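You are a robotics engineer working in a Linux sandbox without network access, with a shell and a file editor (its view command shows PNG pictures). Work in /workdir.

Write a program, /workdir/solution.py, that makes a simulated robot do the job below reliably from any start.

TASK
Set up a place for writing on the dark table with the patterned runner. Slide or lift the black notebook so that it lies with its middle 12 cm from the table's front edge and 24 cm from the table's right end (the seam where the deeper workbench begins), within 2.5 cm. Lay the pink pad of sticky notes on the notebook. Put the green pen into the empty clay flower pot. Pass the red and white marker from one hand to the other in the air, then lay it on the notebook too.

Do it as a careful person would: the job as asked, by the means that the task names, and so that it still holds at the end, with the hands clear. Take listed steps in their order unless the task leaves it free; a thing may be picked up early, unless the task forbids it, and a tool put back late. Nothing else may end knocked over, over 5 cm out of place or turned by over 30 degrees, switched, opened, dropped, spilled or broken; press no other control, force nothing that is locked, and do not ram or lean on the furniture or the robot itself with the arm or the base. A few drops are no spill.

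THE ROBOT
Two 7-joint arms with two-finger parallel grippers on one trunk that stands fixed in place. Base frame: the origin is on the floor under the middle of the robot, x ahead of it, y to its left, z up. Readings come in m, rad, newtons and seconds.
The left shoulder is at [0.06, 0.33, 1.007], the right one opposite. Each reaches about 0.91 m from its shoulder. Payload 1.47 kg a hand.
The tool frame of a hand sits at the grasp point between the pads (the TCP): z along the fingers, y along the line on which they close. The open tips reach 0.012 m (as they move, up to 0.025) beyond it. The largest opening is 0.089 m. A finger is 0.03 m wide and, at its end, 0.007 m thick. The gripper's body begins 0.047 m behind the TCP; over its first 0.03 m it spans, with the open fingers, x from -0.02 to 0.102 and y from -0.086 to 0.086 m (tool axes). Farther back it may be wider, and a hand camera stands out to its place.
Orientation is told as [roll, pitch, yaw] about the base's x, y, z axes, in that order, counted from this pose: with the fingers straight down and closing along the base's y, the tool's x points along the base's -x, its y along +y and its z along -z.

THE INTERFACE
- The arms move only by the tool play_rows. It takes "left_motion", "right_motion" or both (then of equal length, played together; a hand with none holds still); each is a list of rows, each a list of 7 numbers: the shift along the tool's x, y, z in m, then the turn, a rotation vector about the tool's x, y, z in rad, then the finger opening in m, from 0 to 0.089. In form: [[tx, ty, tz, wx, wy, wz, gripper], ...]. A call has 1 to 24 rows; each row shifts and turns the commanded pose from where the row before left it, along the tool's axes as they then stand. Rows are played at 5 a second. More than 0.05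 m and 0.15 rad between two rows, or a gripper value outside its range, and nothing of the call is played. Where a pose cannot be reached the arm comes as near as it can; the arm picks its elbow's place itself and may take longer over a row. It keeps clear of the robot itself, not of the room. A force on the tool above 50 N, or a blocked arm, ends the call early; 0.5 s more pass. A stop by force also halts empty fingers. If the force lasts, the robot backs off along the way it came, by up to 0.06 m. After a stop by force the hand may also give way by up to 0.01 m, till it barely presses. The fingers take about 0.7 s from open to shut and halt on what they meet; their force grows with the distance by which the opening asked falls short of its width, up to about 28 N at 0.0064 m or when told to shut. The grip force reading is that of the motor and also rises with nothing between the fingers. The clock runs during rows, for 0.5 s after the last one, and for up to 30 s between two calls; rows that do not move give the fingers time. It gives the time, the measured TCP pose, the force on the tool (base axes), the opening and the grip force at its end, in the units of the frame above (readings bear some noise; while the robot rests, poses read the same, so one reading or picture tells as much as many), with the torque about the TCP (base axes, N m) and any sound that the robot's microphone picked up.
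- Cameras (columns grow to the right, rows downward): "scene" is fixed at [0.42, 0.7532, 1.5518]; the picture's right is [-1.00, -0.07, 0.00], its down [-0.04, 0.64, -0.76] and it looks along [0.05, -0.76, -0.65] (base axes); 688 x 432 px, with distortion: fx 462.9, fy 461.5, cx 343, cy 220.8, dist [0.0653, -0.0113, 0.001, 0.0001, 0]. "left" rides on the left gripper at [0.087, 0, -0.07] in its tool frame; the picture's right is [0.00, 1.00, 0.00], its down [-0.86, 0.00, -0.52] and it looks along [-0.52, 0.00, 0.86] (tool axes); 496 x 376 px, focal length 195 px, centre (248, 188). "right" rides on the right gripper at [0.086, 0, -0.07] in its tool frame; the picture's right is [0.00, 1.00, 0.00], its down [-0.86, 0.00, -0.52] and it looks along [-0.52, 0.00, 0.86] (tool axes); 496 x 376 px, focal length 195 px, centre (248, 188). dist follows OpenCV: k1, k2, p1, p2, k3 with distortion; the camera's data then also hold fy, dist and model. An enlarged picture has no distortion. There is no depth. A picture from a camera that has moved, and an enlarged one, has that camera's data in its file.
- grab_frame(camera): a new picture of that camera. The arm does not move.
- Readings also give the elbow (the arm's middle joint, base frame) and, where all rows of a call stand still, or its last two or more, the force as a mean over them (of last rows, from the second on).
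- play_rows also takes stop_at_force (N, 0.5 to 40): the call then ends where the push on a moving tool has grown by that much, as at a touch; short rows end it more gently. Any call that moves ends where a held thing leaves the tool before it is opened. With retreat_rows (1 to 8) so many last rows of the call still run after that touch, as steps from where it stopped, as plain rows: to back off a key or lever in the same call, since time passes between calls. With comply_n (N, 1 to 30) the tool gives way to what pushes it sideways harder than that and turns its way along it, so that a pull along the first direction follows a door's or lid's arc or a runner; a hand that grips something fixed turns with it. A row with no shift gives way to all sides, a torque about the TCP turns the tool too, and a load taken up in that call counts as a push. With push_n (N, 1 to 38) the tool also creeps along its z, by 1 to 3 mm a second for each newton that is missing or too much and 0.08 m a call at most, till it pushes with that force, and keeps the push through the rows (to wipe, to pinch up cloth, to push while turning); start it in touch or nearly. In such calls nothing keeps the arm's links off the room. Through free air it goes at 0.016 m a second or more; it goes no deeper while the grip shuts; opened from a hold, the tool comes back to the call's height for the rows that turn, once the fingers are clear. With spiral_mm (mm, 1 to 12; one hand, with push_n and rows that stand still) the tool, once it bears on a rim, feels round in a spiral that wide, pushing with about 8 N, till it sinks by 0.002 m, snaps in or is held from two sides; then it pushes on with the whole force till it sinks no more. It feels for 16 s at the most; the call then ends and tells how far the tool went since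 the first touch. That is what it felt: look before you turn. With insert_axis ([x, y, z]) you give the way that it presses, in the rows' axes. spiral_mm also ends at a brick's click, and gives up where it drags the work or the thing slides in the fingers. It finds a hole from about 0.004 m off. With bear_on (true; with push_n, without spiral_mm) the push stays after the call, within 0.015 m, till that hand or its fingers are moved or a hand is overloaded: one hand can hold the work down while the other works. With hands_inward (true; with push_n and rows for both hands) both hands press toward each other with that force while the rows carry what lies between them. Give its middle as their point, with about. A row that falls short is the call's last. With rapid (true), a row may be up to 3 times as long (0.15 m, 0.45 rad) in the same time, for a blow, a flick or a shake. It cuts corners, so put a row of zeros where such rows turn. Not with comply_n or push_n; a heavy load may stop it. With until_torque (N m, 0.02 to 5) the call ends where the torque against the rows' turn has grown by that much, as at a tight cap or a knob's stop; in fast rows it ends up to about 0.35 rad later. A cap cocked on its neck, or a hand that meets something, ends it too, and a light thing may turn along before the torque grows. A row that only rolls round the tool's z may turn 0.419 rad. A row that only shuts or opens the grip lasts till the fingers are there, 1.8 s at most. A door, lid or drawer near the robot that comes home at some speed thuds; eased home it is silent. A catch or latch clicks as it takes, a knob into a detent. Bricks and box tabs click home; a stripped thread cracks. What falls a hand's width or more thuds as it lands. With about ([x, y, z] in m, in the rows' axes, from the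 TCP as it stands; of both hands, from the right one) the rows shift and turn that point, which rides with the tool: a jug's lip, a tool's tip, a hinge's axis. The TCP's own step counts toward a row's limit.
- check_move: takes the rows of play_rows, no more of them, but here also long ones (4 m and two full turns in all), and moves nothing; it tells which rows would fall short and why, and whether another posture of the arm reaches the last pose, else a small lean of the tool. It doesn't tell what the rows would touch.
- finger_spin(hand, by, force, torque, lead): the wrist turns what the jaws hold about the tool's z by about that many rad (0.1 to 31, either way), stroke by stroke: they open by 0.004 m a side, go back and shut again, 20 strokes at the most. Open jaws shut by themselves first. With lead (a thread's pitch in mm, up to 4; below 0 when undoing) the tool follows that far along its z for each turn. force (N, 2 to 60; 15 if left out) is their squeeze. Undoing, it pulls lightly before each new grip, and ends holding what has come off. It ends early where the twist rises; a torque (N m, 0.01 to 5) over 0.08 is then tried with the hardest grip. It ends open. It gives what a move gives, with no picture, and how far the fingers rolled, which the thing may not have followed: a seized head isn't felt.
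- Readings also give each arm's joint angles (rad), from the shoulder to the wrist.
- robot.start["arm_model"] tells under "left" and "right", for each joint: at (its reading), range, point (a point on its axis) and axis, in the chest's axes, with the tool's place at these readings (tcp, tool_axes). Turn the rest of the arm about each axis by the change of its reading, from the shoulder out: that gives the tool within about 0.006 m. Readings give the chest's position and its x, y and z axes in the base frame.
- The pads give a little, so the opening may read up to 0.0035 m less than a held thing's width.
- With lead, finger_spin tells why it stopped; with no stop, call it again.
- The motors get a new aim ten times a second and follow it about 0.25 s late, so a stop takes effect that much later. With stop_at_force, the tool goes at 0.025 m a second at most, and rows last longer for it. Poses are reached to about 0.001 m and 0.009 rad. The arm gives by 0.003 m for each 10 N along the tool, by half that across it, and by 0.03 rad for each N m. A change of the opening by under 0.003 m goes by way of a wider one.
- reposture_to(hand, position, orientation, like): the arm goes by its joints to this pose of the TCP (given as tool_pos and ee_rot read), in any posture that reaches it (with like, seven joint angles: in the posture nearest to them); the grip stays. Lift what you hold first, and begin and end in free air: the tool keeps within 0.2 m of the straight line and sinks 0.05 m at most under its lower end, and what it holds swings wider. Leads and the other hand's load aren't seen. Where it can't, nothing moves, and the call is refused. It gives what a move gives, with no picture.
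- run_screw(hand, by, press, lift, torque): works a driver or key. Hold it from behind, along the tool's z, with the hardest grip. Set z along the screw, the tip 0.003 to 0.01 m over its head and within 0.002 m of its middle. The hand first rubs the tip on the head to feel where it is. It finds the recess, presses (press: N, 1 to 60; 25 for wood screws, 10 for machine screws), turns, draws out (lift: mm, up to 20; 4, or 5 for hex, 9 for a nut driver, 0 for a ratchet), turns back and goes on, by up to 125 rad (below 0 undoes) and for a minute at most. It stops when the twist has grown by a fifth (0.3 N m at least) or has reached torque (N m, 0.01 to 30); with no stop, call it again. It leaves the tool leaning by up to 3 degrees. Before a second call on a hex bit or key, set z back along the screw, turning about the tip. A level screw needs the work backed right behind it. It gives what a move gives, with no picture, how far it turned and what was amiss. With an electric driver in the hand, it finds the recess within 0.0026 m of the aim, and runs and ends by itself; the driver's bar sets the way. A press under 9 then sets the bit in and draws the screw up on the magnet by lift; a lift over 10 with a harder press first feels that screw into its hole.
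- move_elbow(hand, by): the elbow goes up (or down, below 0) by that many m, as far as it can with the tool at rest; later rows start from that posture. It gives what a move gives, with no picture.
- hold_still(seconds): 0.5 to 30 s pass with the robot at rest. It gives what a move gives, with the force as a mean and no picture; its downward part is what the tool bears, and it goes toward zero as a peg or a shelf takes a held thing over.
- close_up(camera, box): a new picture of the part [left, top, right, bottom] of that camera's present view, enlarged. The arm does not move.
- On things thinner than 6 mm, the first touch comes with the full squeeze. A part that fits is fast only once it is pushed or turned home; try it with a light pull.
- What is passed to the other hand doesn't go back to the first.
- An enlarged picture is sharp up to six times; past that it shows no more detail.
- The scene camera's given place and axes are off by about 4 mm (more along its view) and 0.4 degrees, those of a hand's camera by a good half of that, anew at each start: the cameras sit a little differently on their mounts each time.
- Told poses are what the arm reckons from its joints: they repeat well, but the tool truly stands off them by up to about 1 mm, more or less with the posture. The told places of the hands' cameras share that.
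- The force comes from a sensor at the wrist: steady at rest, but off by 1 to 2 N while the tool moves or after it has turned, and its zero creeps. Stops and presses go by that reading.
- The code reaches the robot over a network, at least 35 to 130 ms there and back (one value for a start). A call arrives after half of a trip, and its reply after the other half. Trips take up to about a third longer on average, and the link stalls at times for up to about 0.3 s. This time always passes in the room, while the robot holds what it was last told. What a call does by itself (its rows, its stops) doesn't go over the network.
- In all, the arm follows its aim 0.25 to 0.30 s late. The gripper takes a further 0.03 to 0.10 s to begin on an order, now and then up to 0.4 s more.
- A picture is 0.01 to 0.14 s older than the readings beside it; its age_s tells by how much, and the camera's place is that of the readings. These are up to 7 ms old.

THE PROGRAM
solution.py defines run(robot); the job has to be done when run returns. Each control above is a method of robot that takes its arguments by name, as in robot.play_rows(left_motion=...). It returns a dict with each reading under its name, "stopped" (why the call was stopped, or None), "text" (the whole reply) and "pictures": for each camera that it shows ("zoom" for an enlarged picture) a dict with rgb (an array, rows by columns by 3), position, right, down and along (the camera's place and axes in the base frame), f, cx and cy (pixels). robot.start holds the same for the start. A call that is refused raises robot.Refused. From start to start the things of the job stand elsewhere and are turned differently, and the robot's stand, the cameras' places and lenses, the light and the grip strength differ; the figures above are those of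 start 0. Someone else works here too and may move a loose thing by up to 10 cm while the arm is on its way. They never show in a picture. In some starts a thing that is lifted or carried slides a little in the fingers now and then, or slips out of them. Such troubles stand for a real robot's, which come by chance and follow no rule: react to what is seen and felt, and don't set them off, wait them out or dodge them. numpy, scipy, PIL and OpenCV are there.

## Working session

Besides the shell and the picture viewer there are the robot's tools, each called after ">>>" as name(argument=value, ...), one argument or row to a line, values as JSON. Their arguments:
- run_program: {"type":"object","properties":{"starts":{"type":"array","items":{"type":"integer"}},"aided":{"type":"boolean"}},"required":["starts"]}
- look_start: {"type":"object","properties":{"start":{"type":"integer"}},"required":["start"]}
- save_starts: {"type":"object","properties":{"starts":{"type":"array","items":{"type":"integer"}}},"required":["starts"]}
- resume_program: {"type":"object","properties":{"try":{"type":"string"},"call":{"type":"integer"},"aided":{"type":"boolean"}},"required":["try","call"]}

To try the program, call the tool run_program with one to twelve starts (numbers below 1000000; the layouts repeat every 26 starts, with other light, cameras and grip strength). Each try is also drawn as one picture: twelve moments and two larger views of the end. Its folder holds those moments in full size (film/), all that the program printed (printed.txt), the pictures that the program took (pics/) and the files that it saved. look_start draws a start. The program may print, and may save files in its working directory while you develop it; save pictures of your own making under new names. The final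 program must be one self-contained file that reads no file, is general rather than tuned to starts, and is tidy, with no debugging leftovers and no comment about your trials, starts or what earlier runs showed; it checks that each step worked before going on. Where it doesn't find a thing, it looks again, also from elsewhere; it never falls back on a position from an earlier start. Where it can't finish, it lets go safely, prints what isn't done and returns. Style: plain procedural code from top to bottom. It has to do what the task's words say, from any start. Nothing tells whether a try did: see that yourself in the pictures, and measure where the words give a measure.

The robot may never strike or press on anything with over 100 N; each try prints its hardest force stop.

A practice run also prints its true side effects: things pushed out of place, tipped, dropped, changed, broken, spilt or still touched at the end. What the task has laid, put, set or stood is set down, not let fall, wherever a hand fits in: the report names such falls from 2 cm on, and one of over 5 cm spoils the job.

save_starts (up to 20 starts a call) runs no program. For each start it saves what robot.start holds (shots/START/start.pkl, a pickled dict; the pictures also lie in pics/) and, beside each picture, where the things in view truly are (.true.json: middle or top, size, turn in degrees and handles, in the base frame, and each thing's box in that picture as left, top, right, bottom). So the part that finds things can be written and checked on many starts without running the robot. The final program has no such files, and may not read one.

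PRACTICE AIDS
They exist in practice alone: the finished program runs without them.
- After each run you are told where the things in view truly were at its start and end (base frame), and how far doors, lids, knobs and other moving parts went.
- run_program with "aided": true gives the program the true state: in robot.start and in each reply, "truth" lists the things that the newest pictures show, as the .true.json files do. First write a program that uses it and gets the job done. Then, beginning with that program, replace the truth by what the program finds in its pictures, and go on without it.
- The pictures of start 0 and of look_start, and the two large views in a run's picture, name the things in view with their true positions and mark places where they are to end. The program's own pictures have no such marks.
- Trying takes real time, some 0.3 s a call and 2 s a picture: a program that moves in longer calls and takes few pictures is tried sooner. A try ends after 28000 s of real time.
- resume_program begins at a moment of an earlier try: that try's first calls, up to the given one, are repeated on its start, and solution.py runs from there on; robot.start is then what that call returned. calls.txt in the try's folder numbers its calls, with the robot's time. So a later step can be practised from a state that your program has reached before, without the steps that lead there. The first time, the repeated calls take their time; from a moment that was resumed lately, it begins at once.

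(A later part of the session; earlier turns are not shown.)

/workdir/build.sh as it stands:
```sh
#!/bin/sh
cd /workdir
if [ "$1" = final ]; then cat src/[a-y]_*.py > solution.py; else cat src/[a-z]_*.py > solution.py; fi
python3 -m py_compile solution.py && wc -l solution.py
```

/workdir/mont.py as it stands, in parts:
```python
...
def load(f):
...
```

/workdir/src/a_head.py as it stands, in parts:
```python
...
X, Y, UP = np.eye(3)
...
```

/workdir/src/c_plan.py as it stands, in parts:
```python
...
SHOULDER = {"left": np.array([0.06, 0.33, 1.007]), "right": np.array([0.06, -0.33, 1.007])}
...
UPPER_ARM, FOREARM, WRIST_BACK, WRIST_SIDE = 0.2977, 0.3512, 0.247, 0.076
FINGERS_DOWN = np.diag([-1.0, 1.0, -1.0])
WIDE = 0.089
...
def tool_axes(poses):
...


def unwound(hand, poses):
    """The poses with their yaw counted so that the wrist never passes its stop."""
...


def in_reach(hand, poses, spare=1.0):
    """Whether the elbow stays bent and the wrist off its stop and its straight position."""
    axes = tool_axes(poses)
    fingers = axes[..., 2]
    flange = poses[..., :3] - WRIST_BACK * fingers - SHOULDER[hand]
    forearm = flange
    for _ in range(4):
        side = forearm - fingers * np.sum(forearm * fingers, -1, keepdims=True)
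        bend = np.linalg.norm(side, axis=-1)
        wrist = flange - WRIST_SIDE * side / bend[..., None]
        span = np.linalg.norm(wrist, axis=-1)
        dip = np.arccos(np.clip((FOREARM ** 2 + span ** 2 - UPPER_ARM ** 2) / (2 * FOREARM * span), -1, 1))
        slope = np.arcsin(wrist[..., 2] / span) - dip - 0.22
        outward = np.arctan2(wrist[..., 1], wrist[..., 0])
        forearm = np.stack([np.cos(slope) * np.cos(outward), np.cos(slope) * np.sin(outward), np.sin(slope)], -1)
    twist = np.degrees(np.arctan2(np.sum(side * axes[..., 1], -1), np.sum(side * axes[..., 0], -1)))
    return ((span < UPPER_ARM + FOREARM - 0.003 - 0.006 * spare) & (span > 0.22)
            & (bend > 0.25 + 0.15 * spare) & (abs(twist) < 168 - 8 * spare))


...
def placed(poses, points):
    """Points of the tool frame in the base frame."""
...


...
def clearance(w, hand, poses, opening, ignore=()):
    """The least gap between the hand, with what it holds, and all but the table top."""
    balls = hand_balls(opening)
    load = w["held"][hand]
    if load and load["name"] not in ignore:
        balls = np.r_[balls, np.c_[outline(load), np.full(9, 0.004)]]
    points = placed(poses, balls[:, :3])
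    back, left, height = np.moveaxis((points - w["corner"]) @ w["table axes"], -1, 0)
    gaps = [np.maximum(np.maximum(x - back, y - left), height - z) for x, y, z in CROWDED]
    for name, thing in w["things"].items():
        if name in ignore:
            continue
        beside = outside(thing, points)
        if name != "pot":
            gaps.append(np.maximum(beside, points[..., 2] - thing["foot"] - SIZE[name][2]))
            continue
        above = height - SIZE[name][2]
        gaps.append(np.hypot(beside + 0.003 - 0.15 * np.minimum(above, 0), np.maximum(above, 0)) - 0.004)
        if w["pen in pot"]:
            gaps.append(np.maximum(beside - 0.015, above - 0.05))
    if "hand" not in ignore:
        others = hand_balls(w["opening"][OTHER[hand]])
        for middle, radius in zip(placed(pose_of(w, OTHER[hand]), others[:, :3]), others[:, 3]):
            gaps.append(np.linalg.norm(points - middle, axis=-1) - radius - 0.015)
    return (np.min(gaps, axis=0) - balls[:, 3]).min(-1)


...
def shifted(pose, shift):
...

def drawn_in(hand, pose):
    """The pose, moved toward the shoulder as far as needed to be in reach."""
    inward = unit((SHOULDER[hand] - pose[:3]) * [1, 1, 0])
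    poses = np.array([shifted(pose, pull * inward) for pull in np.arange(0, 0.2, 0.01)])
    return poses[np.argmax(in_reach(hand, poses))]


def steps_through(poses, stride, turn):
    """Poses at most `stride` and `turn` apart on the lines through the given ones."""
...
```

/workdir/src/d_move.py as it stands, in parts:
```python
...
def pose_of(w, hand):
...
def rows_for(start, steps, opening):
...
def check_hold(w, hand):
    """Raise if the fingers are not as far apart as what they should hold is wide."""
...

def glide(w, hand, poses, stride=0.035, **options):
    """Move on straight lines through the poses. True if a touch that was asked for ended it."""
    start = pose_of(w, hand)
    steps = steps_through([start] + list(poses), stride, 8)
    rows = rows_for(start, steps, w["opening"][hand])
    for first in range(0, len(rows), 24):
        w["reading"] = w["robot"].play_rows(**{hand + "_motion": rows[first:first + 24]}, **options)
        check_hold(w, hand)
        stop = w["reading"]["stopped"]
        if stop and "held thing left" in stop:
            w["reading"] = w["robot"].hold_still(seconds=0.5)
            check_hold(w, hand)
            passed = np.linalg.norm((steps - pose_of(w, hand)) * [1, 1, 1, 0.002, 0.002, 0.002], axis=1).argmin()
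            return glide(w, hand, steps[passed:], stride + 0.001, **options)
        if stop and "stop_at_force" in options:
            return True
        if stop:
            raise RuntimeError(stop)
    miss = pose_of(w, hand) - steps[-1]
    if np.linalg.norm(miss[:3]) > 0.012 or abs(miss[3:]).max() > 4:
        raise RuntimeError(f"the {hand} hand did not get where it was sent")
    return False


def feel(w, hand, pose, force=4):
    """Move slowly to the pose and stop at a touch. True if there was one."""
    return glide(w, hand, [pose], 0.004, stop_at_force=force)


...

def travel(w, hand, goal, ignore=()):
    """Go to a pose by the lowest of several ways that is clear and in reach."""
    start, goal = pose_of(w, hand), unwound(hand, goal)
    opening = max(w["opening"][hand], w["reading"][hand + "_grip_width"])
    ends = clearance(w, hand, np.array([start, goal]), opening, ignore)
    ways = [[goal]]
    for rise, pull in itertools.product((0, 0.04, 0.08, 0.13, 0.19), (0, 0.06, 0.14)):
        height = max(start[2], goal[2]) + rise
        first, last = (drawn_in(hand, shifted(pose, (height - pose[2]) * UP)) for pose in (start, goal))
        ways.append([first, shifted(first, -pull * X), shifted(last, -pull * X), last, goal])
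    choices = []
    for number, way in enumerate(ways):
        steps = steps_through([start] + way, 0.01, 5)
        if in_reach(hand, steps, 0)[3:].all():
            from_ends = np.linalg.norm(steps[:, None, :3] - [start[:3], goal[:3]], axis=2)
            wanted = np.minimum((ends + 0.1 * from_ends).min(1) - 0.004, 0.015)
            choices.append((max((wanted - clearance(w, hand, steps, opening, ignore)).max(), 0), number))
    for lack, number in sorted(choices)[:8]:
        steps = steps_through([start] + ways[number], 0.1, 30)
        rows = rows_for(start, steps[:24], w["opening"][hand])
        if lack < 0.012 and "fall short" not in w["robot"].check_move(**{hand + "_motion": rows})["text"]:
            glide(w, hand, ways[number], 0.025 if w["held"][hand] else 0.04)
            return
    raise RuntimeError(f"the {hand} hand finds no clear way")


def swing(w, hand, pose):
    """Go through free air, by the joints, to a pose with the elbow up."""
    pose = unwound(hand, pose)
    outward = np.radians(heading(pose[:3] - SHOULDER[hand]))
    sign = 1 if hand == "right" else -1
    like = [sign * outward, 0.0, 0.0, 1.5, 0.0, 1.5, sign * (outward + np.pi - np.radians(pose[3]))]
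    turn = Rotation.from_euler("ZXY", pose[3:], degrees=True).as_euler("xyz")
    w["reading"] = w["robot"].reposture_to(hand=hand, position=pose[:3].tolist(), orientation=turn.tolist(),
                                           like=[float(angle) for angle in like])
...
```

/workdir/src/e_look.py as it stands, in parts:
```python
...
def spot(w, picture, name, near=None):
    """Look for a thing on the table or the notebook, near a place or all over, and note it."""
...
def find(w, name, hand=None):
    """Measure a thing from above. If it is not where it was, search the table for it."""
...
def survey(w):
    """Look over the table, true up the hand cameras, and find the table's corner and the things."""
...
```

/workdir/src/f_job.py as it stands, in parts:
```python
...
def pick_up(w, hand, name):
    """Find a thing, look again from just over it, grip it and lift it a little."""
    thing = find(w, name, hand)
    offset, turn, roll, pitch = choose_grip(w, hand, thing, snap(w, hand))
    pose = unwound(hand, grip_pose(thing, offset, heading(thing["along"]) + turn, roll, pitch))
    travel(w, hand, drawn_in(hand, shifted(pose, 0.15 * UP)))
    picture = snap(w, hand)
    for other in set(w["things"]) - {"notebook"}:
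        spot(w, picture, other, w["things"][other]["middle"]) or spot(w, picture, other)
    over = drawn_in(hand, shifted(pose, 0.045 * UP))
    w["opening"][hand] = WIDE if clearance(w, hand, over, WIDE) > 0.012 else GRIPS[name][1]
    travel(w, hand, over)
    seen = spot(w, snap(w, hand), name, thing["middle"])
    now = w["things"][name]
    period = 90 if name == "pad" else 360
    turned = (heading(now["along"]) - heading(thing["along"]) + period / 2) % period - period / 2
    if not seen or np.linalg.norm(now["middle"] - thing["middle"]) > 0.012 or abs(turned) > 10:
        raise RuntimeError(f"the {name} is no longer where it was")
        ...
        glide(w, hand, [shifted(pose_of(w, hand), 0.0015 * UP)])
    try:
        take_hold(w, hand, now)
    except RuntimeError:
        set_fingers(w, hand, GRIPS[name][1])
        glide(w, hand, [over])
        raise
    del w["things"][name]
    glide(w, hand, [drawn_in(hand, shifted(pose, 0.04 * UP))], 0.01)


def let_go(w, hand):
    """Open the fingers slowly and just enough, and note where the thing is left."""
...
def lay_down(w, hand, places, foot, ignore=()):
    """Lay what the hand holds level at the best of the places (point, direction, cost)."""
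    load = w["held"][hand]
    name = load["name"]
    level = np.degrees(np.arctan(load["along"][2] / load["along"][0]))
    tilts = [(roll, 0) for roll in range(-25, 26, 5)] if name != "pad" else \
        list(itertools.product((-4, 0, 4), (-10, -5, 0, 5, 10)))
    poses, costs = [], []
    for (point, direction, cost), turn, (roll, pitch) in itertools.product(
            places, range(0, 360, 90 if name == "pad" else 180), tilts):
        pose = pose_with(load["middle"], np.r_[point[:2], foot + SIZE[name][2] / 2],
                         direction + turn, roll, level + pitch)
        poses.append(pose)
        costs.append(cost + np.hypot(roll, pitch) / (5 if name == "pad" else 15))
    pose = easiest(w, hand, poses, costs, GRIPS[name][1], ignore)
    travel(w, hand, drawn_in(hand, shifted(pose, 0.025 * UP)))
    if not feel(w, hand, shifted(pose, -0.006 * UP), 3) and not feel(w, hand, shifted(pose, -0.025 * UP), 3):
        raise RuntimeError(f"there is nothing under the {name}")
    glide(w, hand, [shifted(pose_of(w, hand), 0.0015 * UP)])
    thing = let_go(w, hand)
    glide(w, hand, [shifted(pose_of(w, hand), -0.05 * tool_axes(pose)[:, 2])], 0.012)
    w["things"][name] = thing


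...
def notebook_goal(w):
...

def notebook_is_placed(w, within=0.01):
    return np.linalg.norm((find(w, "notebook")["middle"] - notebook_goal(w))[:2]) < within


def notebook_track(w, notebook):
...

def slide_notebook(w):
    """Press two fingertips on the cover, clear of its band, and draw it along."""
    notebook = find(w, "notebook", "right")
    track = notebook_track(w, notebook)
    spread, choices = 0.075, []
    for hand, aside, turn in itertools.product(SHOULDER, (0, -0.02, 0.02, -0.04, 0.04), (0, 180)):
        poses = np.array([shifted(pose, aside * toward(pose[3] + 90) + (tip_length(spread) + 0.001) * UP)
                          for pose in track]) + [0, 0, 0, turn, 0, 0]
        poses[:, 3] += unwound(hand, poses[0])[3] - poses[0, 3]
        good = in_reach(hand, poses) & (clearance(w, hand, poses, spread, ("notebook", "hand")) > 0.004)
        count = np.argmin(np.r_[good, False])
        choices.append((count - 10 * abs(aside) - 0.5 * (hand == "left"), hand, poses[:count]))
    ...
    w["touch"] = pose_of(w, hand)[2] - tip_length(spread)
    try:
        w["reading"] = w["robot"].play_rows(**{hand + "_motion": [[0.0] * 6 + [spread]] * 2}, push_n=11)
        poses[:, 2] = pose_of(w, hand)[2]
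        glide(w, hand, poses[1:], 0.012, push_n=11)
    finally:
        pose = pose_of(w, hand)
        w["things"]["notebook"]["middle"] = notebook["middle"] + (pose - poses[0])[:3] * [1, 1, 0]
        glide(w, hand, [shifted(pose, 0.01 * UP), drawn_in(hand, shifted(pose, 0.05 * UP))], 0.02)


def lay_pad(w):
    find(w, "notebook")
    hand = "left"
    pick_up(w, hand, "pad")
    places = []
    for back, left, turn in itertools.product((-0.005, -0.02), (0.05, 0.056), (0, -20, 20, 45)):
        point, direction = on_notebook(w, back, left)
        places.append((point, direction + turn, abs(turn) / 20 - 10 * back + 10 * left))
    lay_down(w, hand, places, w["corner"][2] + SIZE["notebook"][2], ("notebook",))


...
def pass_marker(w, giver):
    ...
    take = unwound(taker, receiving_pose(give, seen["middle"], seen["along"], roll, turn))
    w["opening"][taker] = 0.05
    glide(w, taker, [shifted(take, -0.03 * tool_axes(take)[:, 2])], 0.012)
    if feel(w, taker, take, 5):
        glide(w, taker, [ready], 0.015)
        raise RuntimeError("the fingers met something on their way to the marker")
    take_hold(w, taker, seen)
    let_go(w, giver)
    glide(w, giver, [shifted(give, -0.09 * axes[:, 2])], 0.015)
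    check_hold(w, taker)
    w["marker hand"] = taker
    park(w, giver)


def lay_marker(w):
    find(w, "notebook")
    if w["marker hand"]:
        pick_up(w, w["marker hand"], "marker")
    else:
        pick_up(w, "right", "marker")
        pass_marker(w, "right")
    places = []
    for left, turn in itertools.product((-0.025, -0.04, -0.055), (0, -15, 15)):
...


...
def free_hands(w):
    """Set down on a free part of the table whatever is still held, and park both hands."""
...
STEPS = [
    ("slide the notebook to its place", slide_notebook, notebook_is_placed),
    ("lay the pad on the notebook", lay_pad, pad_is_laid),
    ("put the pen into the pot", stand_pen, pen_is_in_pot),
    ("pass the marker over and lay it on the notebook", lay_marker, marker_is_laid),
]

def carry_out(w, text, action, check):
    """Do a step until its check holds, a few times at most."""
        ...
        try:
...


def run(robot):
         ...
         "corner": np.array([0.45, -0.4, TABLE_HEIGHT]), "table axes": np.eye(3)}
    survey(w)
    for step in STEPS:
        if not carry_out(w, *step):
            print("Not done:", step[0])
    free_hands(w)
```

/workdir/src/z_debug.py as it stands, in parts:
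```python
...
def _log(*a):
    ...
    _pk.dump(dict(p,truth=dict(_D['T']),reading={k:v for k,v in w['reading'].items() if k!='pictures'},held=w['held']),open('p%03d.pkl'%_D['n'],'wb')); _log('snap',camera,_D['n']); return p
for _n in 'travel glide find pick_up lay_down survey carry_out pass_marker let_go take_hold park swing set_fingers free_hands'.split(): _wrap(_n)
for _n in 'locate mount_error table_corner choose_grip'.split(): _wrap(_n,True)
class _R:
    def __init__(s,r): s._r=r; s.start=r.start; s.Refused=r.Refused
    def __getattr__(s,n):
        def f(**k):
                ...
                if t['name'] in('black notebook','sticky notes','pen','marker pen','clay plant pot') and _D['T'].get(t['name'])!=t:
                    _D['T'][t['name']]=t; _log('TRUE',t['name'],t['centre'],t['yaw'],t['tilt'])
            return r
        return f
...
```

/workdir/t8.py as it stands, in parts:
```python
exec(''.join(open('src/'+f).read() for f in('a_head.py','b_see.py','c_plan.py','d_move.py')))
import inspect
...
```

```bash
cd /workdir && python3 - <<'E'
import re
def sub(f,a,b):
    s=open('src/'+f).read()
    assert s.count(a)==1,(f,a,s.count(a))
    open('src/'+f,'w').write(s.replace(a,b))
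def subfun(f,name,b):
    s=open('src/'+f).read()
    m=re.search(r'^def %s\(.*?(?=\n\n\n|\Z)'%name,s,re.S|re.M); assert m,name
    open('src/'+f,'w').write(s[:m.start()]+b.strip('\n')+s[m.end():] if b else s[:m.start()]+s[m.end()+3:])
open('ed.py','w').write('''import re
def sub(f,a,b):
    s=open('/workdir/src/'+f).read()
    assert s.count(a)==1,(f,a,s.count(a))
    open('/workdir/src/'+f,'w').write(s.replace(a,b))
def subfun(f,name,b):
    s=open('/workdir/src/'+f).read()
    m=re.search(r'^def %s\\(.*?(?=\\n\\n\\n|\\n?\\Z)'%name,s,re.S|re.M); assert m,name
    open('/workdir/src/'+f,'w').write(s[:m.start()]+b.strip('\\n')+s[m.end():] if b else s[:m.start()]+s[m.end()+3:])
''')
from ed import sub,subfun
subfun('c_plan.py','drawn_in','''
def drawn_in(hand, poses):
    """The poses, moved toward the shoulder as far as needed to be in reach."""
    poses = np.array(poses, float)
    inward = SHOULDER[hand][:2] - poses[..., :2]
    inward /= np.linalg.norm(inward, axis=-1, keepdims=True)
    for _ in range(40):
        too_far = arm_shape(hand, poses)[0] >= STRETCH - 0.006
        if not too_far.any():
            break
        poses[..., :2] += 0.005 * inward * too_far[..., None]
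    return poses
''')
sub('c_plan.py','''def in_reach(hand, poses, spare=1.0):
    """Whether the elbow stays bent and the wrist off its stop and its straight position."""
''','''def arm_shape(hand, poses):
    """The distance from shoulder to wrist, the sine of the wrist's bend, and its twist."""
''')
sub('c_plan.py','''    return ((span < UPPER_ARM + FOREARM - 0.003 - 0.006 * spare) & (span > 0.22)
''','''    return span, bend, twist


def in_reach(hand, poses, spare=1.0):
    """Whether the elbow stays bent and the wrist off its stop and its straight position."""
    span, bend, twist = arm_shape(hand, poses)
    return ((span < STRETCH - 0.006 * spare) & (span > 0.22)
''')
sub('c_plan.py','''FINGERS_DOWN =''','''STRETCH = UPPER_ARM + FOREARM - 0.003
FINGERS_DOWN =''')
sub('c_plan.py','''    """The least gap between the hand, with what it holds, and all but the table top."""''','''    """The least gap between the hand, with what it holds, and all but the table top.

    For a thing that is held, the drop at the table's front edge counts as in the way.
    """''')
sub('c_plan.py','''    return (np.min(gaps, axis=0) - balls[:, 3]).min(-1)
''','''    gap = (np.min(gaps, axis=0) - balls[:, 3]).min(-1)
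    if load:
        behind_edge = (placed(poses, load["middle"][None])[..., 0, :] - w["corner"]) @ w["table axes"][:, 0]
        gap = np.minimum(gap, 0.3 * (behind_edge - 0.02))
    return gap
''')
subfun('d_move.py','travel','''
def travel(w, hand, goal, ignore=()):
    """Go to a pose by the lowest of several ways that is clear and in reach."""
    start, goal = pose_of(w, hand), unwound(hand, goal)
    opening = max(w["opening"][hand], w["reading"][hand + "_grip_width"])
    ends = clearance(w, hand, np.array([start, goal]), opening, ignore)
    ways = [[start, goal]]
    for rise, pull, tilt in itertools.product((0, 0.04, 0.08, 0.13, 0.19), (0, 0.06, 0.14), (1, 0)):
        height = max(start[2], goal[2]) + rise
        first, last = (shifted(pose, (height - pose[2]) * UP) for pose in (start, goal))
        between = [shifted(pose, -pull * X) * [1, 1, 1, 1, tilt, tilt] for pose in (first, last)]
        ways.append([start, first, *between, last, goal])
    choices = []
    for way in ways:
        way = np.vstack([drawn_in(hand, steps_through(way, 0.075, 24))[:-1], goal])
        steps = steps_through([start, *way], 0.01, 5)
        if in_reach(hand, steps, 0)[3:].all():
            from_ends = np.linalg.norm(steps[:, None, :3] - [start[:3], goal[:3]], axis=2)
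            wanted = np.minimum((ends + 0.1 * from_ends).min(1) - 0.004, 0.015)
            choices.append((max((wanted - clearance(w, hand, steps, opening, ignore)).max(), 0), way))
    for lack, way in sorted(choices, key=lambda choice: choice[0])[:8]:
        rows = rows_for(start, way[:24], w["opening"][hand])
        if lack < 0.012 and "fall short" not in w["robot"].check_move(**{hand + "_motion": rows})["text"]:
            glide(w, hand, way, 0.026 if w["held"][hand] else 0.04)
            return
    raise RuntimeError(f"the {hand} hand finds no clear way")


def withdraw(w, hand, back=0.0, up=0.0):
    """Take the hand slowly back along its fingers, and upward."""
    pose = pose_of(w, hand)
    goal = shifted(pose, up * UP - back * tool_axes(pose)[:, 2])
    glide(w, hand, drawn_in(hand, steps_through([pose, goal], 0.012, 8)), 0.02)
''')
subfun('d_move.py','glide','''
def glide(w, hand, poses, stride=0.035, **options):
    """Move on straight lines through the poses. True if a touch that was asked for ended it."""
    for _ in range(3):
        start = pose_of(w, hand)
        poses = steps_through([start, *poses], stride, 8.1)
        rows = rows_for(start, poses, w["opening"][hand])
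        for first in range(0, len(rows), 24):
            w["reading"] = w["robot"].play_rows(**{hand + "_motion": rows[first:first + 24]}, **options)
            stop = w["reading"]["stopped"]
            check_hold(w, hand)
            if stop:
                break
        if not stop or "held thing left" not in stop:
            break
        # This stop also comes where the fingers only leave what they pressed on.
        w["reading"] = w["robot"].hold_still(seconds=0.5)
        check_hold(w, hand)
        poses = poses[np.linalg.norm((poses - pose_of(w, hand)) * [1, 1, 1, 0.002, 0.002, 0.002], axis=1).argmin():]
    if stop and "stop_at_force" in options:
        return True
    if stop:
        raise RuntimeError(stop)
    miss = pose_of(w, hand) - poses[-1]
    if np.linalg.norm(miss[:3]) > 0.012 or abs(miss[3:]).max() > 4:
        raise RuntimeError(f"the {hand} hand did not get where it was sent")
    return False
''')
# ---- job
sub('f_job.py','''        spot(w, picture, other, w["things"][other]["middle"]) or spot(w, picture, other)
''','''        if not spot(w, picture, other, w["things"][other]["middle"]):
            spot(w, picture, other)
''')
sub('f_job.py','''    glide(w, hand, [drawn_in(hand, shifted(pose, 0.04 * UP))], 0.01)''','''    withdraw(w, hand, up=0.04)''')
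sub('f_job.py','''        costs.append(cost + np.hypot(roll, pitch) / (5 if name == "pad" else 15))''','''        swivel = abs(unwound(hand, pose)[3] - pose_of(w, hand)[3])
        costs.append(cost + swivel / 180 + np.hypot(roll, pitch) / (5 if name == "pad" else 15))''')
sub('f_job.py','''    thing = let_go(w, hand)
    glide(w, hand, [shifted(pose_of(w, hand), -0.05 * tool_axes(pose)[:, 2])], 0.012)
    w["things"][name] = thing''','''    w["things"][name] = let_go(w, hand)
    withdraw(w, hand, back=0.05)''')
subfun('f_job.py','notebook_is_placed','''
def notebook_is_placed(w, within=0.016):
    return np.linalg.norm((find(w, "notebook", "right")["middle"] - notebook_goal(w))[:2]) < within
''')
sub('f_job.py','''def slide_notebook(w):
    """Press two fingertips on the cover, clear of its band, and draw it along."""
    notebook = find(w, "notebook", "right")
''','''def draw_notebook(w):
    """Press two fingertips on the cover, clear of its band, and draw it toward its goal."""
    notebook = w["things"]["notebook"]
''')
sub('f_job.py','''        glide(w, hand, [shifted(pose, 0.01 * UP), drawn_in(hand, shifted(pose, 0.05 * UP))], 0.02)
''','''        withdraw(w, hand, up=0.05)


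def slide_notebook(w):
    """The notebook lags a little behind the fingers, so it may take more than one stroke."""
    for _ in range(5):
        if notebook_is_placed(w, 0.007):
            return
        draw_notebook(w)
''')
sub('f_job.py','''    find(w, "notebook")
    hand = "left"
''','''    hand = "left"
''')
sub('f_job.py','''    find(w, "notebook")
    if w["marker hand"]:''','''    if w["marker hand"]:''')
sub('f_job.py','''    glide(w, giver, [shifted(give, -0.09 * axes[:, 2])], 0.015)
    check_hold(w, taker)
    w["marker hand"] = taker
''','''    withdraw(w, giver, back=0.09)
    check_hold(w, taker)
    w["marker hand"] = taker
''')
subfun('f_job.py','carry_out','''
def work(w, done):
    """Always do the first step that is not done, and after each look over all that were."""
    tries = [0] * len(STEPS)
    number = 0
    while number < len(STEPS):
        text, action, check = STEPS[number]
        try:
            if done[number]:
                done[number] = False
                if not check(w):
                    raise RuntimeError("it does not look done")
                done[number] = True
                number += 1
            else:
                action(w)
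                done[number] = True
                number = 0
        except (RuntimeError, w["robot"].Refused) as trouble:
            tries[number] += 1
            if tries[number] == 6:
                raise
            print(f"Trying again to {text}: {trouble}")
            if any(w["held"].values()):
                free_hands(w)
''')
sub('f_job.py','''    survey(w)
    for step in STEPS:
        if not carry_out(w, *step):
            print("Not done:", step[0])
    free_hands(w)''','''    done = [False] * len(STEPS)
    try:
        survey(w)
        work(w, done)
    except (RuntimeError, robot.Refused) as trouble:
        print("Stopping:", trouble)
    free_hands(w)
    for (text, _, _), is_done in zip(STEPS, done):
        if not is_done:
            print("Not done:", text)''')
# ---- debug
sub('z_debug.py','survey carry_out pass_marker','survey draw_notebook stand_pen withdraw pass_marker')
sub('z_debug.py','''                    _D['T'][t['name']]=t; _log('TRUE',t['name'],t['centre'],t['yaw'],t['tilt'])
''','''                    old=_D['T'].get(t['name']); _D['T'][t['name']]=t; k=_NM[t['name']]; note=''
                    hs=[x for x,l in _D['w']['held'].items() if l and l['name']==k]
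                    if hs and 'time_s' in r:
                        P=pose_of({'reading':r},hs[0]); e=(np.array(t['centre'])-P[:3])@tool_axes(P)-_D['w']['held'][hs[0]]['middle']
                        note='INHAND %s'%np.round(e*1000).astype(int)
                    elif old and not hs and np.linalg.norm(np.subtract(old['centre'],t['centre']))>0.004: note='MOVED %s turn %d'%(np.round(np.subtract(t['centre'],old['centre'])*1000).astype(int),t['yaw']-old['yaw'])
                    _log('TRUE',k,t['centre'],t['yaw'],t['tilt'],note)
''')
sub('z_debug.py','class _R:','''_NM={'black notebook':'notebook','sticky notes':'pad','pen':'pen','marker pen':'marker','clay plant pot':'pot'}
class _R:''')
E
./build.sh
```

```text
1224 solution.py
```

>>> run_program(
  starts=[1,2,3,4,5,6],
  aided=true,
)

```text
start 1: the program ran to its end; ended at 333 s after 231 calls; force stops 0; side effects: none; picture: runs/008_start1/film.png
truly, at the start (base frame, m): black notebook middle [0.5, 0.171, 0.909], turned 0.0 degrees; dark table top top [0.54, -0.12, 0.9], turned -90.0 degrees; sticky notes middle [0.675, 0.194, 0.905], turned 82.0 degrees; pen middle [0.561, 0.364, 0.905], turned 120.0 degrees; clay plant pot middle [0.7, 0.08, 0.95], turned -90.0 degrees; marker pen middle [0.742, -0.153, 0.909], turned -128.0 degrees; notebook cover middle [0.501, 0.171, 0.917], turned to -0.0 degrees (shut 0.0, open 178.0); elastic band middle [0.552, 0.171, 0.918], slid to -0.0 (shut 0.0, open 0.029)
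truly, at the end (base frame, m): black notebook middle [0.569, -0.098, 0.909], turned 0.0 degrees; dark table top top [0.54, -0.12, 0.9], turned -90.0 degrees; sticky notes middle [0.563, -0.046, 0.923], turned 90.0 degrees; pen middle [0.707, 0.067, 0.965], turned 117.0 degrees; clay plant pot middle [0.7, 0.08, 0.95], turned -90.0 degrees; marker pen middle [0.567, -0.137, 0.929], turned 179.0 degrees; hex driver middle [0.566, 0.493, 0.908], turned -86.0 degrees; hex driver middle [0.565, 0.511, 0.908], turned -88.0 degrees; hex driver middle [0.564, 0.531, 0.908], turned -88.0 degrees; bottle opener middle [0.505, -0.296, 0.906], turned -146.0 degrees; hex driver middle [0.562, 0.55, 0.908], turned -88.0 degrees; key ring middle [0.537, -0.275, 0.903], turned to -0.5 degrees (shut -5.0, open 150.0); red battery lead middle [0.72, 0.47, 0.992]; black battery lead middle [0.725, 0.469, 0.995]; balance lead middle [0.726, 0.46, 0.979]; pack A yellow plug middle [0.722, 0.526, 0.992], turned 7.0 degrees
truly, parts that move: notebook cover turns from 0 (shut) to 178 (open) degrees: -0 at the start, -0 to -0 on the way, -0 at the end; elastic band slides from 0 (shut) to 29 (open) mm: -0 at the start, -0 to 0.2 on the way, 0.2 at the end; carton outer flap turns from 0 (shut) to 110 (open) degrees: 112 at the start, 112 to 112 on the way, 112 at the end; carton inner flap turns from 0 (shut) to 110 (open) degrees: 122 at the start, 107 to 122 on the way, 122 at the end; toadstool garden turns from 0 (shut) to 360 (open) degrees: -0 at the start, -0 to -0 on the way, -0 at the end; key ring turns from -5 (shut) to 150 (open) degrees: -0.5 at the start, -0.5 to -0.5 on the way, -0.5 at the end; winding key turns from 0 (shut) to 190 (open) degrees: -0 at the start, -0 to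 -0 on the way, -0 at the end; carton inner flap turns from 0 (shut) to 110 (open) degrees: 122 at the start, 122 to 122 on the way, 122 at the end
Trying again to lay the pad on the notebook: the pad is no longer where it was

start 2: the program ran to its end; ended at 511 s after 331 calls; force stops 0; side effects: none; picture: runs/008_start2/film.png
truly, at the start (base frame, m): black notebook middle [0.5, 0.071, 0.909], turned 0.0 degrees; dark table top top [0.54, -0.22, 0.9], turned -90.0 degrees; sticky notes middle [0.635, 0.105, 0.905], turned 88.0 degrees; pen middle [0.546, 0.331, 0.905], turned -15.0 degrees; clay plant pot middle [0.661, -0.018, 0.95], turned 99.0 degrees; marker pen middle [0.676, -0.212, 0.909], turned 84.0 degrees; notebook cover middle [0.501, 0.071, 0.917], turned to -0.0 degrees (shut 0.0, open 178.0); bottle opener middle [0.505, -0.396, 0.906], turned -146.0 degrees; elastic band middle [0.552, 0.071, 0.918], slid to -0.0 (shut 0.0, open 0.029)
truly, at the end (base frame, m): black notebook middle [0.567, -0.198, 0.909], turned 0.0 degrees; dark table top top [0.54, -0.22, 0.9], turned -90.0 degrees; sticky notes middle [0.562, -0.147, 0.923], turned 89.0 degrees; pen middle [0.546, 0.331, 0.905], turned -15.0 degrees; clay plant pot middle [0.661, -0.018, 0.95], turned 99.0 degrees; marker pen middle [0.676, -0.212, 0.909], turned 84.0 degrees; bottle opener middle [0.505, -0.396, 0.906], turned -146.0 degrees; hex driver middle [0.564, 0.431, 0.908], turned -88.0 degrees; hex driver middle [0.565, 0.411, 0.908], turned -88.0 degrees; hex driver middle [0.562, 0.45, 0.908], turned -88.0 degrees; hex driver middle [0.566, 0.393, 0.908], turned -86.0 degrees; key ring middle [0.537, -0.375, 0.903], turned to -0.5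 degrees (shut -5.0, open 150.0); notebook cover middle [0.568, -0.198, 0.917], turned to -0.0 degrees (shut 0.0, open 178.0); red battery lead middle [0.72, 0.37, 0.992]; black battery lead middle [0.725, 0.369, 0.995]; balance lead middle [0.726, 0.36, 0.979]
truly, parts that move: notebook cover turns from 0 (shut) to 178 (open) degrees: -0 at the start, -0 to -0 on the way, -0 at the end; elastic band slides from 0 (shut) to 29 (open) mm: -0 at the start, -0 to -0 on the way, 0 at the end; carton outer flap turns from 0 (shut) to 110 (open) degrees: 112 at the start, 112 to 112 on the way, 112 at the end; carton inner flap turns from 0 (shut) to 110 (open) degrees: 122 at the start, 122 to 122 on the way, 122 at the end; carton inner flap turns from 0 (shut) to 110 (open) degrees: 107 at the start, 107 to 107 on the way, 107 at the end; key ring turns from -5 (shut) to 150 (open) degrees: -0.5 at the start, -0.5 to -0.5 on the way, -0.5 at the end; carton inner flap turns from 0 (shut) to 110 (open) degrees: 122 at the start, 107 to 122 on the way, 122 at the end; toadstool garden turns from 0 (shut) to 360 (open) degrees: -0 at the start, -0 to -0 on the way, -0 at the end
Trying again to lay the pad on the notebook: it does not look done
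Trying again to lay the pad on the notebook: the pad is nowhere to be seen
Trying again to lay the pad on the notebook: the pad is nowhere to be seen
Trying again to lay the pad on the notebook: the pad is nowhere to be seen
Trying again to lay the pad on the notebook: the pad is nowhere to be seen
Stopping: the pad is nowhere to be seen
Not done: lay the pad on the notebook
Not done: put the pen into the pot
Not done: pass the marker over and lay it on the notebook

start 3: the program ran to its end; ended at 382 s after 255 calls; force stops 0; side effects: none; picture: runs/008_start3/film.png
truly, at the start (base frame, m): black notebook middle [0.5, 0.071, 0.909], turned 0.0 degrees; dark table top top [0.54, -0.22, 0.9], turned -90.0 degrees; sticky notes middle [0.669, 0.137, 0.905], turned 168.0 degrees; pen middle [0.578, 0.258, 0.905], turned -121.0 degrees; clay plant pot middle [0.674, -0.006, 0.95], turned 120.0 degrees; marker pen middle [0.684, -0.193, 0.909], turned 80.0 degrees; notebook cover middle [0.501, 0.071, 0.917], turned to -0.0 degrees (shut 0.0, open 178.0); elastic band middle [0.553, 0.071, 0.918], slid to -0.0 (shut 0.0, open 0.029); hex driver middle [0.566, 0.392, 0.908], turned -86.0 degrees; key ring middle [0.536, -0.375, 0.903], turned to -0.5 degrees (shut -5.0, open 150.0); bottle opener middle [0.505, -0.396, 0.906], turned -146.0 degrees; hex driver middle [0.565, 0.411, 0.908], turned -88.0 degrees; hex driver middle [0.564, 0.43, 0.908], turned -88.0 degrees
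truly, at the end (base frame, m): black notebook middle [0.571, -0.195, 0.909], turned -1.0 degrees; dark table top top [0.54, -0.22, 0.9], turned -90.0 degrees; sticky notes middle [0.566, -0.135, 0.923], turned 179.0 degrees; pen middle [0.685, 0.003, 0.965], turned -143.0 degrees; clay plant pot middle [0.674, -0.006, 0.95], turned 120.0 degrees; marker pen middle [0.572, -0.188, 0.927], turned 174.0 degrees; bottle opener middle [0.505, -0.396, 0.906], turned -146.0 degrees; hex driver middle [0.564, 0.43, 0.908], turned -88.0 degrees; hex driver middle [0.565, 0.411, 0.908], turned -88.0 degrees; hex driver middle [0.563, 0.449, 0.908], turned -88.0 degrees; hex driver middle [0.566, 0.392, 0.908], turned -86.0 degrees; key ring middle [0.536, -0.375, 0.903], turned to -0.5 degrees (shut -5.0, open 150.0); nut bag middle [0.499, 0.656, 0.929], turned -43.0 degrees; notebook cover middle [0.572, -0.195, 0.917], turned to -0.0 degrees (shut 0.0, open 178.0); pack A yellow plug middle [0.722, 0.426, 0.992], turned 7.0 degrees; red battery lead middle [0.72, 0.37, 0.992]
truly, parts that move: notebook cover turns from 0 (shut) to 178 (open) degrees: -0 at the start, -0 to -0 on the way, -0 at the end; elastic band slides from 0 (shut) to 29 (open) mm: -0 at the start, -0 to -0 on the way, 0 at the end; key ring turns from -5 (shut) to 150 (open) degrees: -0.5 at the start, -0.5 to -0.5 on the way, -0.5 at the end; carton outer flap turns from 0 (shut) to 110 (open) degrees: 112 at the start, 112 to 112 on the way, 112 at the end; carton inner flap turns from 0 (shut) to 110 (open) degrees: 122 at the start, 107 to 122 on the way, 122 at the end; toadstool garden turns from 0 (shut) to 360 (open) degrees: -0 at the start, -0 to -0 on the way, -0 at the end; carton inner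 flap turns from 0 (shut) to 110 (open) degrees: 122 at the start, 122 to 122 on the way, 122 at the end; carton inner flap turns from 0 (shut) to 110 (open) degrees: 107 at the start, 107 to 107 on the way, 107 at the end
Trying again to pass the marker over and lay it on the notebook: the left hand did not get where it was sent
Trying again to pass the marker over and lay it on the notebook: the marker is not in the left hand
Trying again to pass the marker over and lay it on the notebook: a finger met something beside the marker
Trying again to pass the marker over and lay it on the notebook: a finger met something beside the marker
Trying again to pass the marker over and lay it on the notebook: a finger met something beside the marker
Stopping: a finger met something beside the marker
Not done: pass the marker over and lay it on the notebook

start 4: the program ran to its end; ended at 531 s after 375 calls; force stops 0; side effects: none; picture: runs/008_start4/film.png
truly, at the start (base frame, m): black notebook middle [0.55, 0.121, 0.909], turned 0.0 degrees; dark table top top [0.59, -0.17, 0.9], turned -90.0 degrees; sticky notes middle [0.692, 0.192, 0.905], turned 170.0 degrees; pen middle [0.645, 0.341, 0.905], turned -72.0 degrees; clay plant pot middle [0.699, 0.042, 0.95], turned 88.0 degrees; marker pen middle [0.74, -0.342, 0.909], turned 54.0 degrees; notebook cover middle [0.551, 0.121, 0.917], turned to -0.0 degrees (shut 0.0, open 178.0); elastic band middle [0.603, 0.121, 0.918], slid to -0.0 (shut 0.0, open 0.029); bottle opener middle [0.555, -0.346, 0.906], turned -146.0 degrees
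truly, at the end (base frame, m): black notebook middle [0.621, -0.146, 0.909], turned 0.0 degrees; dark table top top [0.59, -0.17, 0.9], turned -90.0 degrees; sticky notes middle [0.619, -0.095, 0.923], turned 180.0 degrees; pen middle [0.706, 0.053, 0.966], turned -134.0 degrees; clay plant pot middle [0.699, 0.042, 0.95], turned 88.0 degrees; marker pen middle [0.635, -0.23, 0.927], turned 11.0 degrees; hex driver middle [0.616, 0.442, 0.908], turned -86.0 degrees; hex driver middle [0.615, 0.461, 0.908], turned -88.0 degrees; hex driver middle [0.614, 0.48, 0.908], turned -88.0 degrees; bottle opener middle [0.555, -0.346, 0.906], turned -146.0 degrees; hex driver middle [0.613, 0.499, 0.908], turned -88.0 degrees; key ring middle [0.586, -0.325, 0.903], turned to -0.5 degrees (shut -5.0, open 150.0); nut bag middle [0.549, 0.706, 0.929], turned -43.0 degrees
truly, parts that move: notebook cover turns from 0 (shut) to 178 (open) degrees: -0 at the start, -0 to -0 on the way, -0 at the end; elastic band slides from 0 (shut) to 29 (open) mm: -0 at the start, -0 to 1 on the way, 1 at the end; carton outer flap turns from 0 (shut) to 110 (open) degrees: 112 at the start, 112 to 112 on the way, 112 at the end; carton inner flap turns from 0 (shut) to 110 (open) degrees: 122 at the start, 107 to 122 on the way, 122 at the end; key ring turns from -5 (shut) to 150 (open) degrees: -0.5 at the start, -0.5 to -0.5 on the way, -0.5 at the end; toadstool garden turns from 0 (shut) to 360 (open) degrees: -0 at the start, -0 to -0 on the way, -0 at the end; carton inner flap turns from 0 (shut) to 110 (open) degrees: 122 at the start, 122 to 122 on the way, 122 at the end; carton inner flap turns from 0 (shut) to 110 (open) degrees: 107 at the start, 107 to 107 on the way, 107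 at the end
Trying again to lay the pad on the notebook: the pad is not in the left hand
Trying again to put the pen into the pot: the pen is no longer where it was
Trying again to put the pen into the pot: the pen is not in the left hand
Trying again to lay the pad on the notebook: it does not look done
Trying again to lay the pad on the notebook: the pad is no longer where it was
Trying again to lay the pad on the notebook: the pad is not in the left hand
Trying again to lay the pad on the notebook: it does not look done
Trying again to pass the marker over and lay it on the notebook: the left hand finds no clear way

start 5: the program ran to its end; ended at 348 s after 246 calls; force stops 0; side effects: none; picture: runs/008_start5/film.png
truly, at the start (base frame, m): black notebook middle [0.5, 0.071, 0.909], turned 0.0 degrees; dark table top top [0.54, -0.22, 0.9], turned -90.0 degrees; sticky notes middle [0.68, 0.099, 0.905], turned -85.0 degrees; pen middle [0.525, 0.249, 0.905], turned 19.0 degrees; clay plant pot middle [0.7, -0.02, 0.95], turned -90.0 degrees; marker pen middle [0.738, -0.239, 0.909], turned 64.0 degrees; notebook cover middle [0.501, 0.071, 0.917], turned to -0.0 degrees (shut 0.0, open 178.0)
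truly, at the end (base frame, m): black notebook middle [0.57, -0.197, 0.909], turned 0.0 degrees; dark table top top [0.54, -0.22, 0.9], turned -90.0 degrees; sticky notes middle [0.566, -0.15, 0.923], turned -91.0 degrees; pen middle [0.701, -0.034, 0.965], turned 90.0 degrees; clay plant pot middle [0.7, -0.02, 0.95], turned -90.0 degrees; marker pen middle [0.573, -0.232, 0.927], turned 17.0 degrees; bottle opener middle [0.505, -0.396, 0.906], turned -146.0 degrees; hex driver middle [0.564, 0.431, 0.908], turned -88.0 degrees; hex driver middle [0.565, 0.411, 0.908], turned -88.0 degrees; hex driver middle [0.562, 0.45, 0.908], turned -88.0 degrees; hex driver middle [0.566, 0.393, 0.908], turned -86.0 degrees; notebook cover middle [0.571, -0.197, 0.917], turned to -0.0 degrees (shut 0.0, open 178.0); red battery lead middle [0.72, 0.37, 0.992]; black battery lead middle [0.725, 0.369, 0.995]; balance lead middle [0.726, 0.36, 0.979]; elastic band middle [0.622, -0.197, 0.918], slid to 0.0 (shut 0.0, open 0.029)
truly, parts that move: notebook cover turns from 0 (shut) to 178 (open) degrees: -0 at the start, -0 to -0 on the way, -0 at the end; carton outer flap turns from 0 (shut) to 110 (open) degrees: 112 at the start, 112 to 112 on the way, 112 at the end; elastic band slides from 0 (shut) to 29 (open) mm: -0 at the start, -0 to -0 on the way, 0 at the end; carton inner flap turns from 0 (shut) to 110 (open) degrees: 122 at the start, 122 to 122 on the way, 122 at the end; carton inner flap turns from 0 (shut) to 110 (open) degrees: 107 at the start, 107 to 107 on the way, 107 at the end; key ring turns from -5 (shut) to 150 (open) degrees: -0.5 at the start, -0.5 to -0.5 on the way, -0.5 at the end; carton inner flap turns from 0 (shut) to 110 (open) degrees: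 122 at the start, 107 to 122 on the way, 122 at the end; toadstool garden turns from 0 (shut) to 360 (open) degrees: -0 at the start, -0 to -0 on the way, -0 at the end
Trying again to pass the marker over and lay it on the notebook: the left hand finds no clear way

start 6: the program ran to its end; ended at 436 s after 309 calls; force stops 0; side effects: none; picture: runs/008_start6/film.png
truly, at the start (base frame, m): black notebook middle [0.5, 0.171, 0.909], turned 0.0 degrees; dark table top top [0.54, -0.12, 0.9], turned -90.0 degrees; sticky notes middle [0.65, 0.23, 0.905], turned -90.0 degrees; pen middle [0.556, 0.368, 0.905], turned 96.0 degrees; clay plant pot middle [0.7, 0.08, 0.95], turned -90.0 degrees; marker pen middle [0.751, -0.288, 0.909], turned 88.0 degrees; bottle opener middle [0.505, -0.296, 0.906], turned -146.0 degrees; notebook cover middle [0.501, 0.171, 0.917], turned to -0.0 degrees (shut 0.0, open 178.0); elastic band middle [0.552, 0.171, 0.918], slid to -0.0 (shut 0.0, open 0.029)
truly, at the end (base frame, m): black notebook middle [0.567, -0.105, 0.909], turned 0.0 degrees; dark table top top [0.54, -0.12, 0.9], turned -90.0 degrees; sticky notes middle [0.563, -0.056, 0.923], turned -90.0 degrees; pen middle [0.556, 0.368, 0.905], turned 96.0 degrees; clay plant pot middle [0.7, 0.08, 0.95], turned -90.0 degrees; marker pen middle [0.751, -0.288, 0.909], turned 88.0 degrees; hex driver middle [0.566, 0.493, 0.908], turned -86.0 degrees; hex driver middle [0.565, 0.511, 0.908], turned -88.0 degrees; hex driver middle [0.564, 0.531, 0.908], turned -88.0 degrees; bottle opener middle [0.505, -0.296, 0.906], turned -146.0 degrees; hex driver middle [0.562, 0.55, 0.908], turned -88.0 degrees; red battery lead middle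 [0.72, 0.47, 0.992]; black battery lead middle [0.725, 0.469, 0.995]; balance lead middle [0.726, 0.46, 0.979]; narrow battery strap middle [0.687, 0.351, 0.903], turned -95.0 degrees; battery pack middle [0.724, 0.449, 0.937], turned -75.0 degrees
truly, parts that move: notebook cover turns from 0 (shut) to 178 (open) degrees: -0 at the start, -0 to -0 on the way, -0 at the end; elastic band slides from 0 (shut) to 29 (open) mm: -0 at the start, -0 to 1.2 on the way, 0.9 at the end; carton outer flap turns from 0 (shut) to 110 (open) degrees: 112 at the start, 112 to 112 on the way, 112 at the end; carton inner flap turns from 0 (shut) to 110 (open) degrees: 122 at the start, 107 to 122 on the way, 107 at the end; toadstool garden turns from 0 (shut) to 360 (open) degrees: -0 at the start, -0 to -0 on the way, -0 at the end; key ring turns from -5 (shut) to 150 (open) degrees: -0.5 at the start, -0.5 to -0.5 on the way, -0.5 at the end; winding key turns from 0 (shut) to 190 (open) degrees: -0 at the start, -0 to -0 on the way, -0 at the end; carton inner flap turns from 0 (shut) to 110 (open) degrees: 122 at the start, 122 to 122 on the way, 122 at the end
Trying again to lay the pad on the notebook: the pad is no longer where it was
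Trying again to lay the pad on the notebook: the pad is no longer where it was
Trying again to lay the pad on the notebook: the pad is no longer where it was
Trying again to lay the pad on the notebook: the pad is nowhere to be seen
Trying again to lay the pad on the notebook: it does not look done
Stopping: the pad is nowhere to be seen
Not done: lay the pad on the notebook
Not done: put the pen into the pot
Not done: pass the marker over and lay it on the notebook
```

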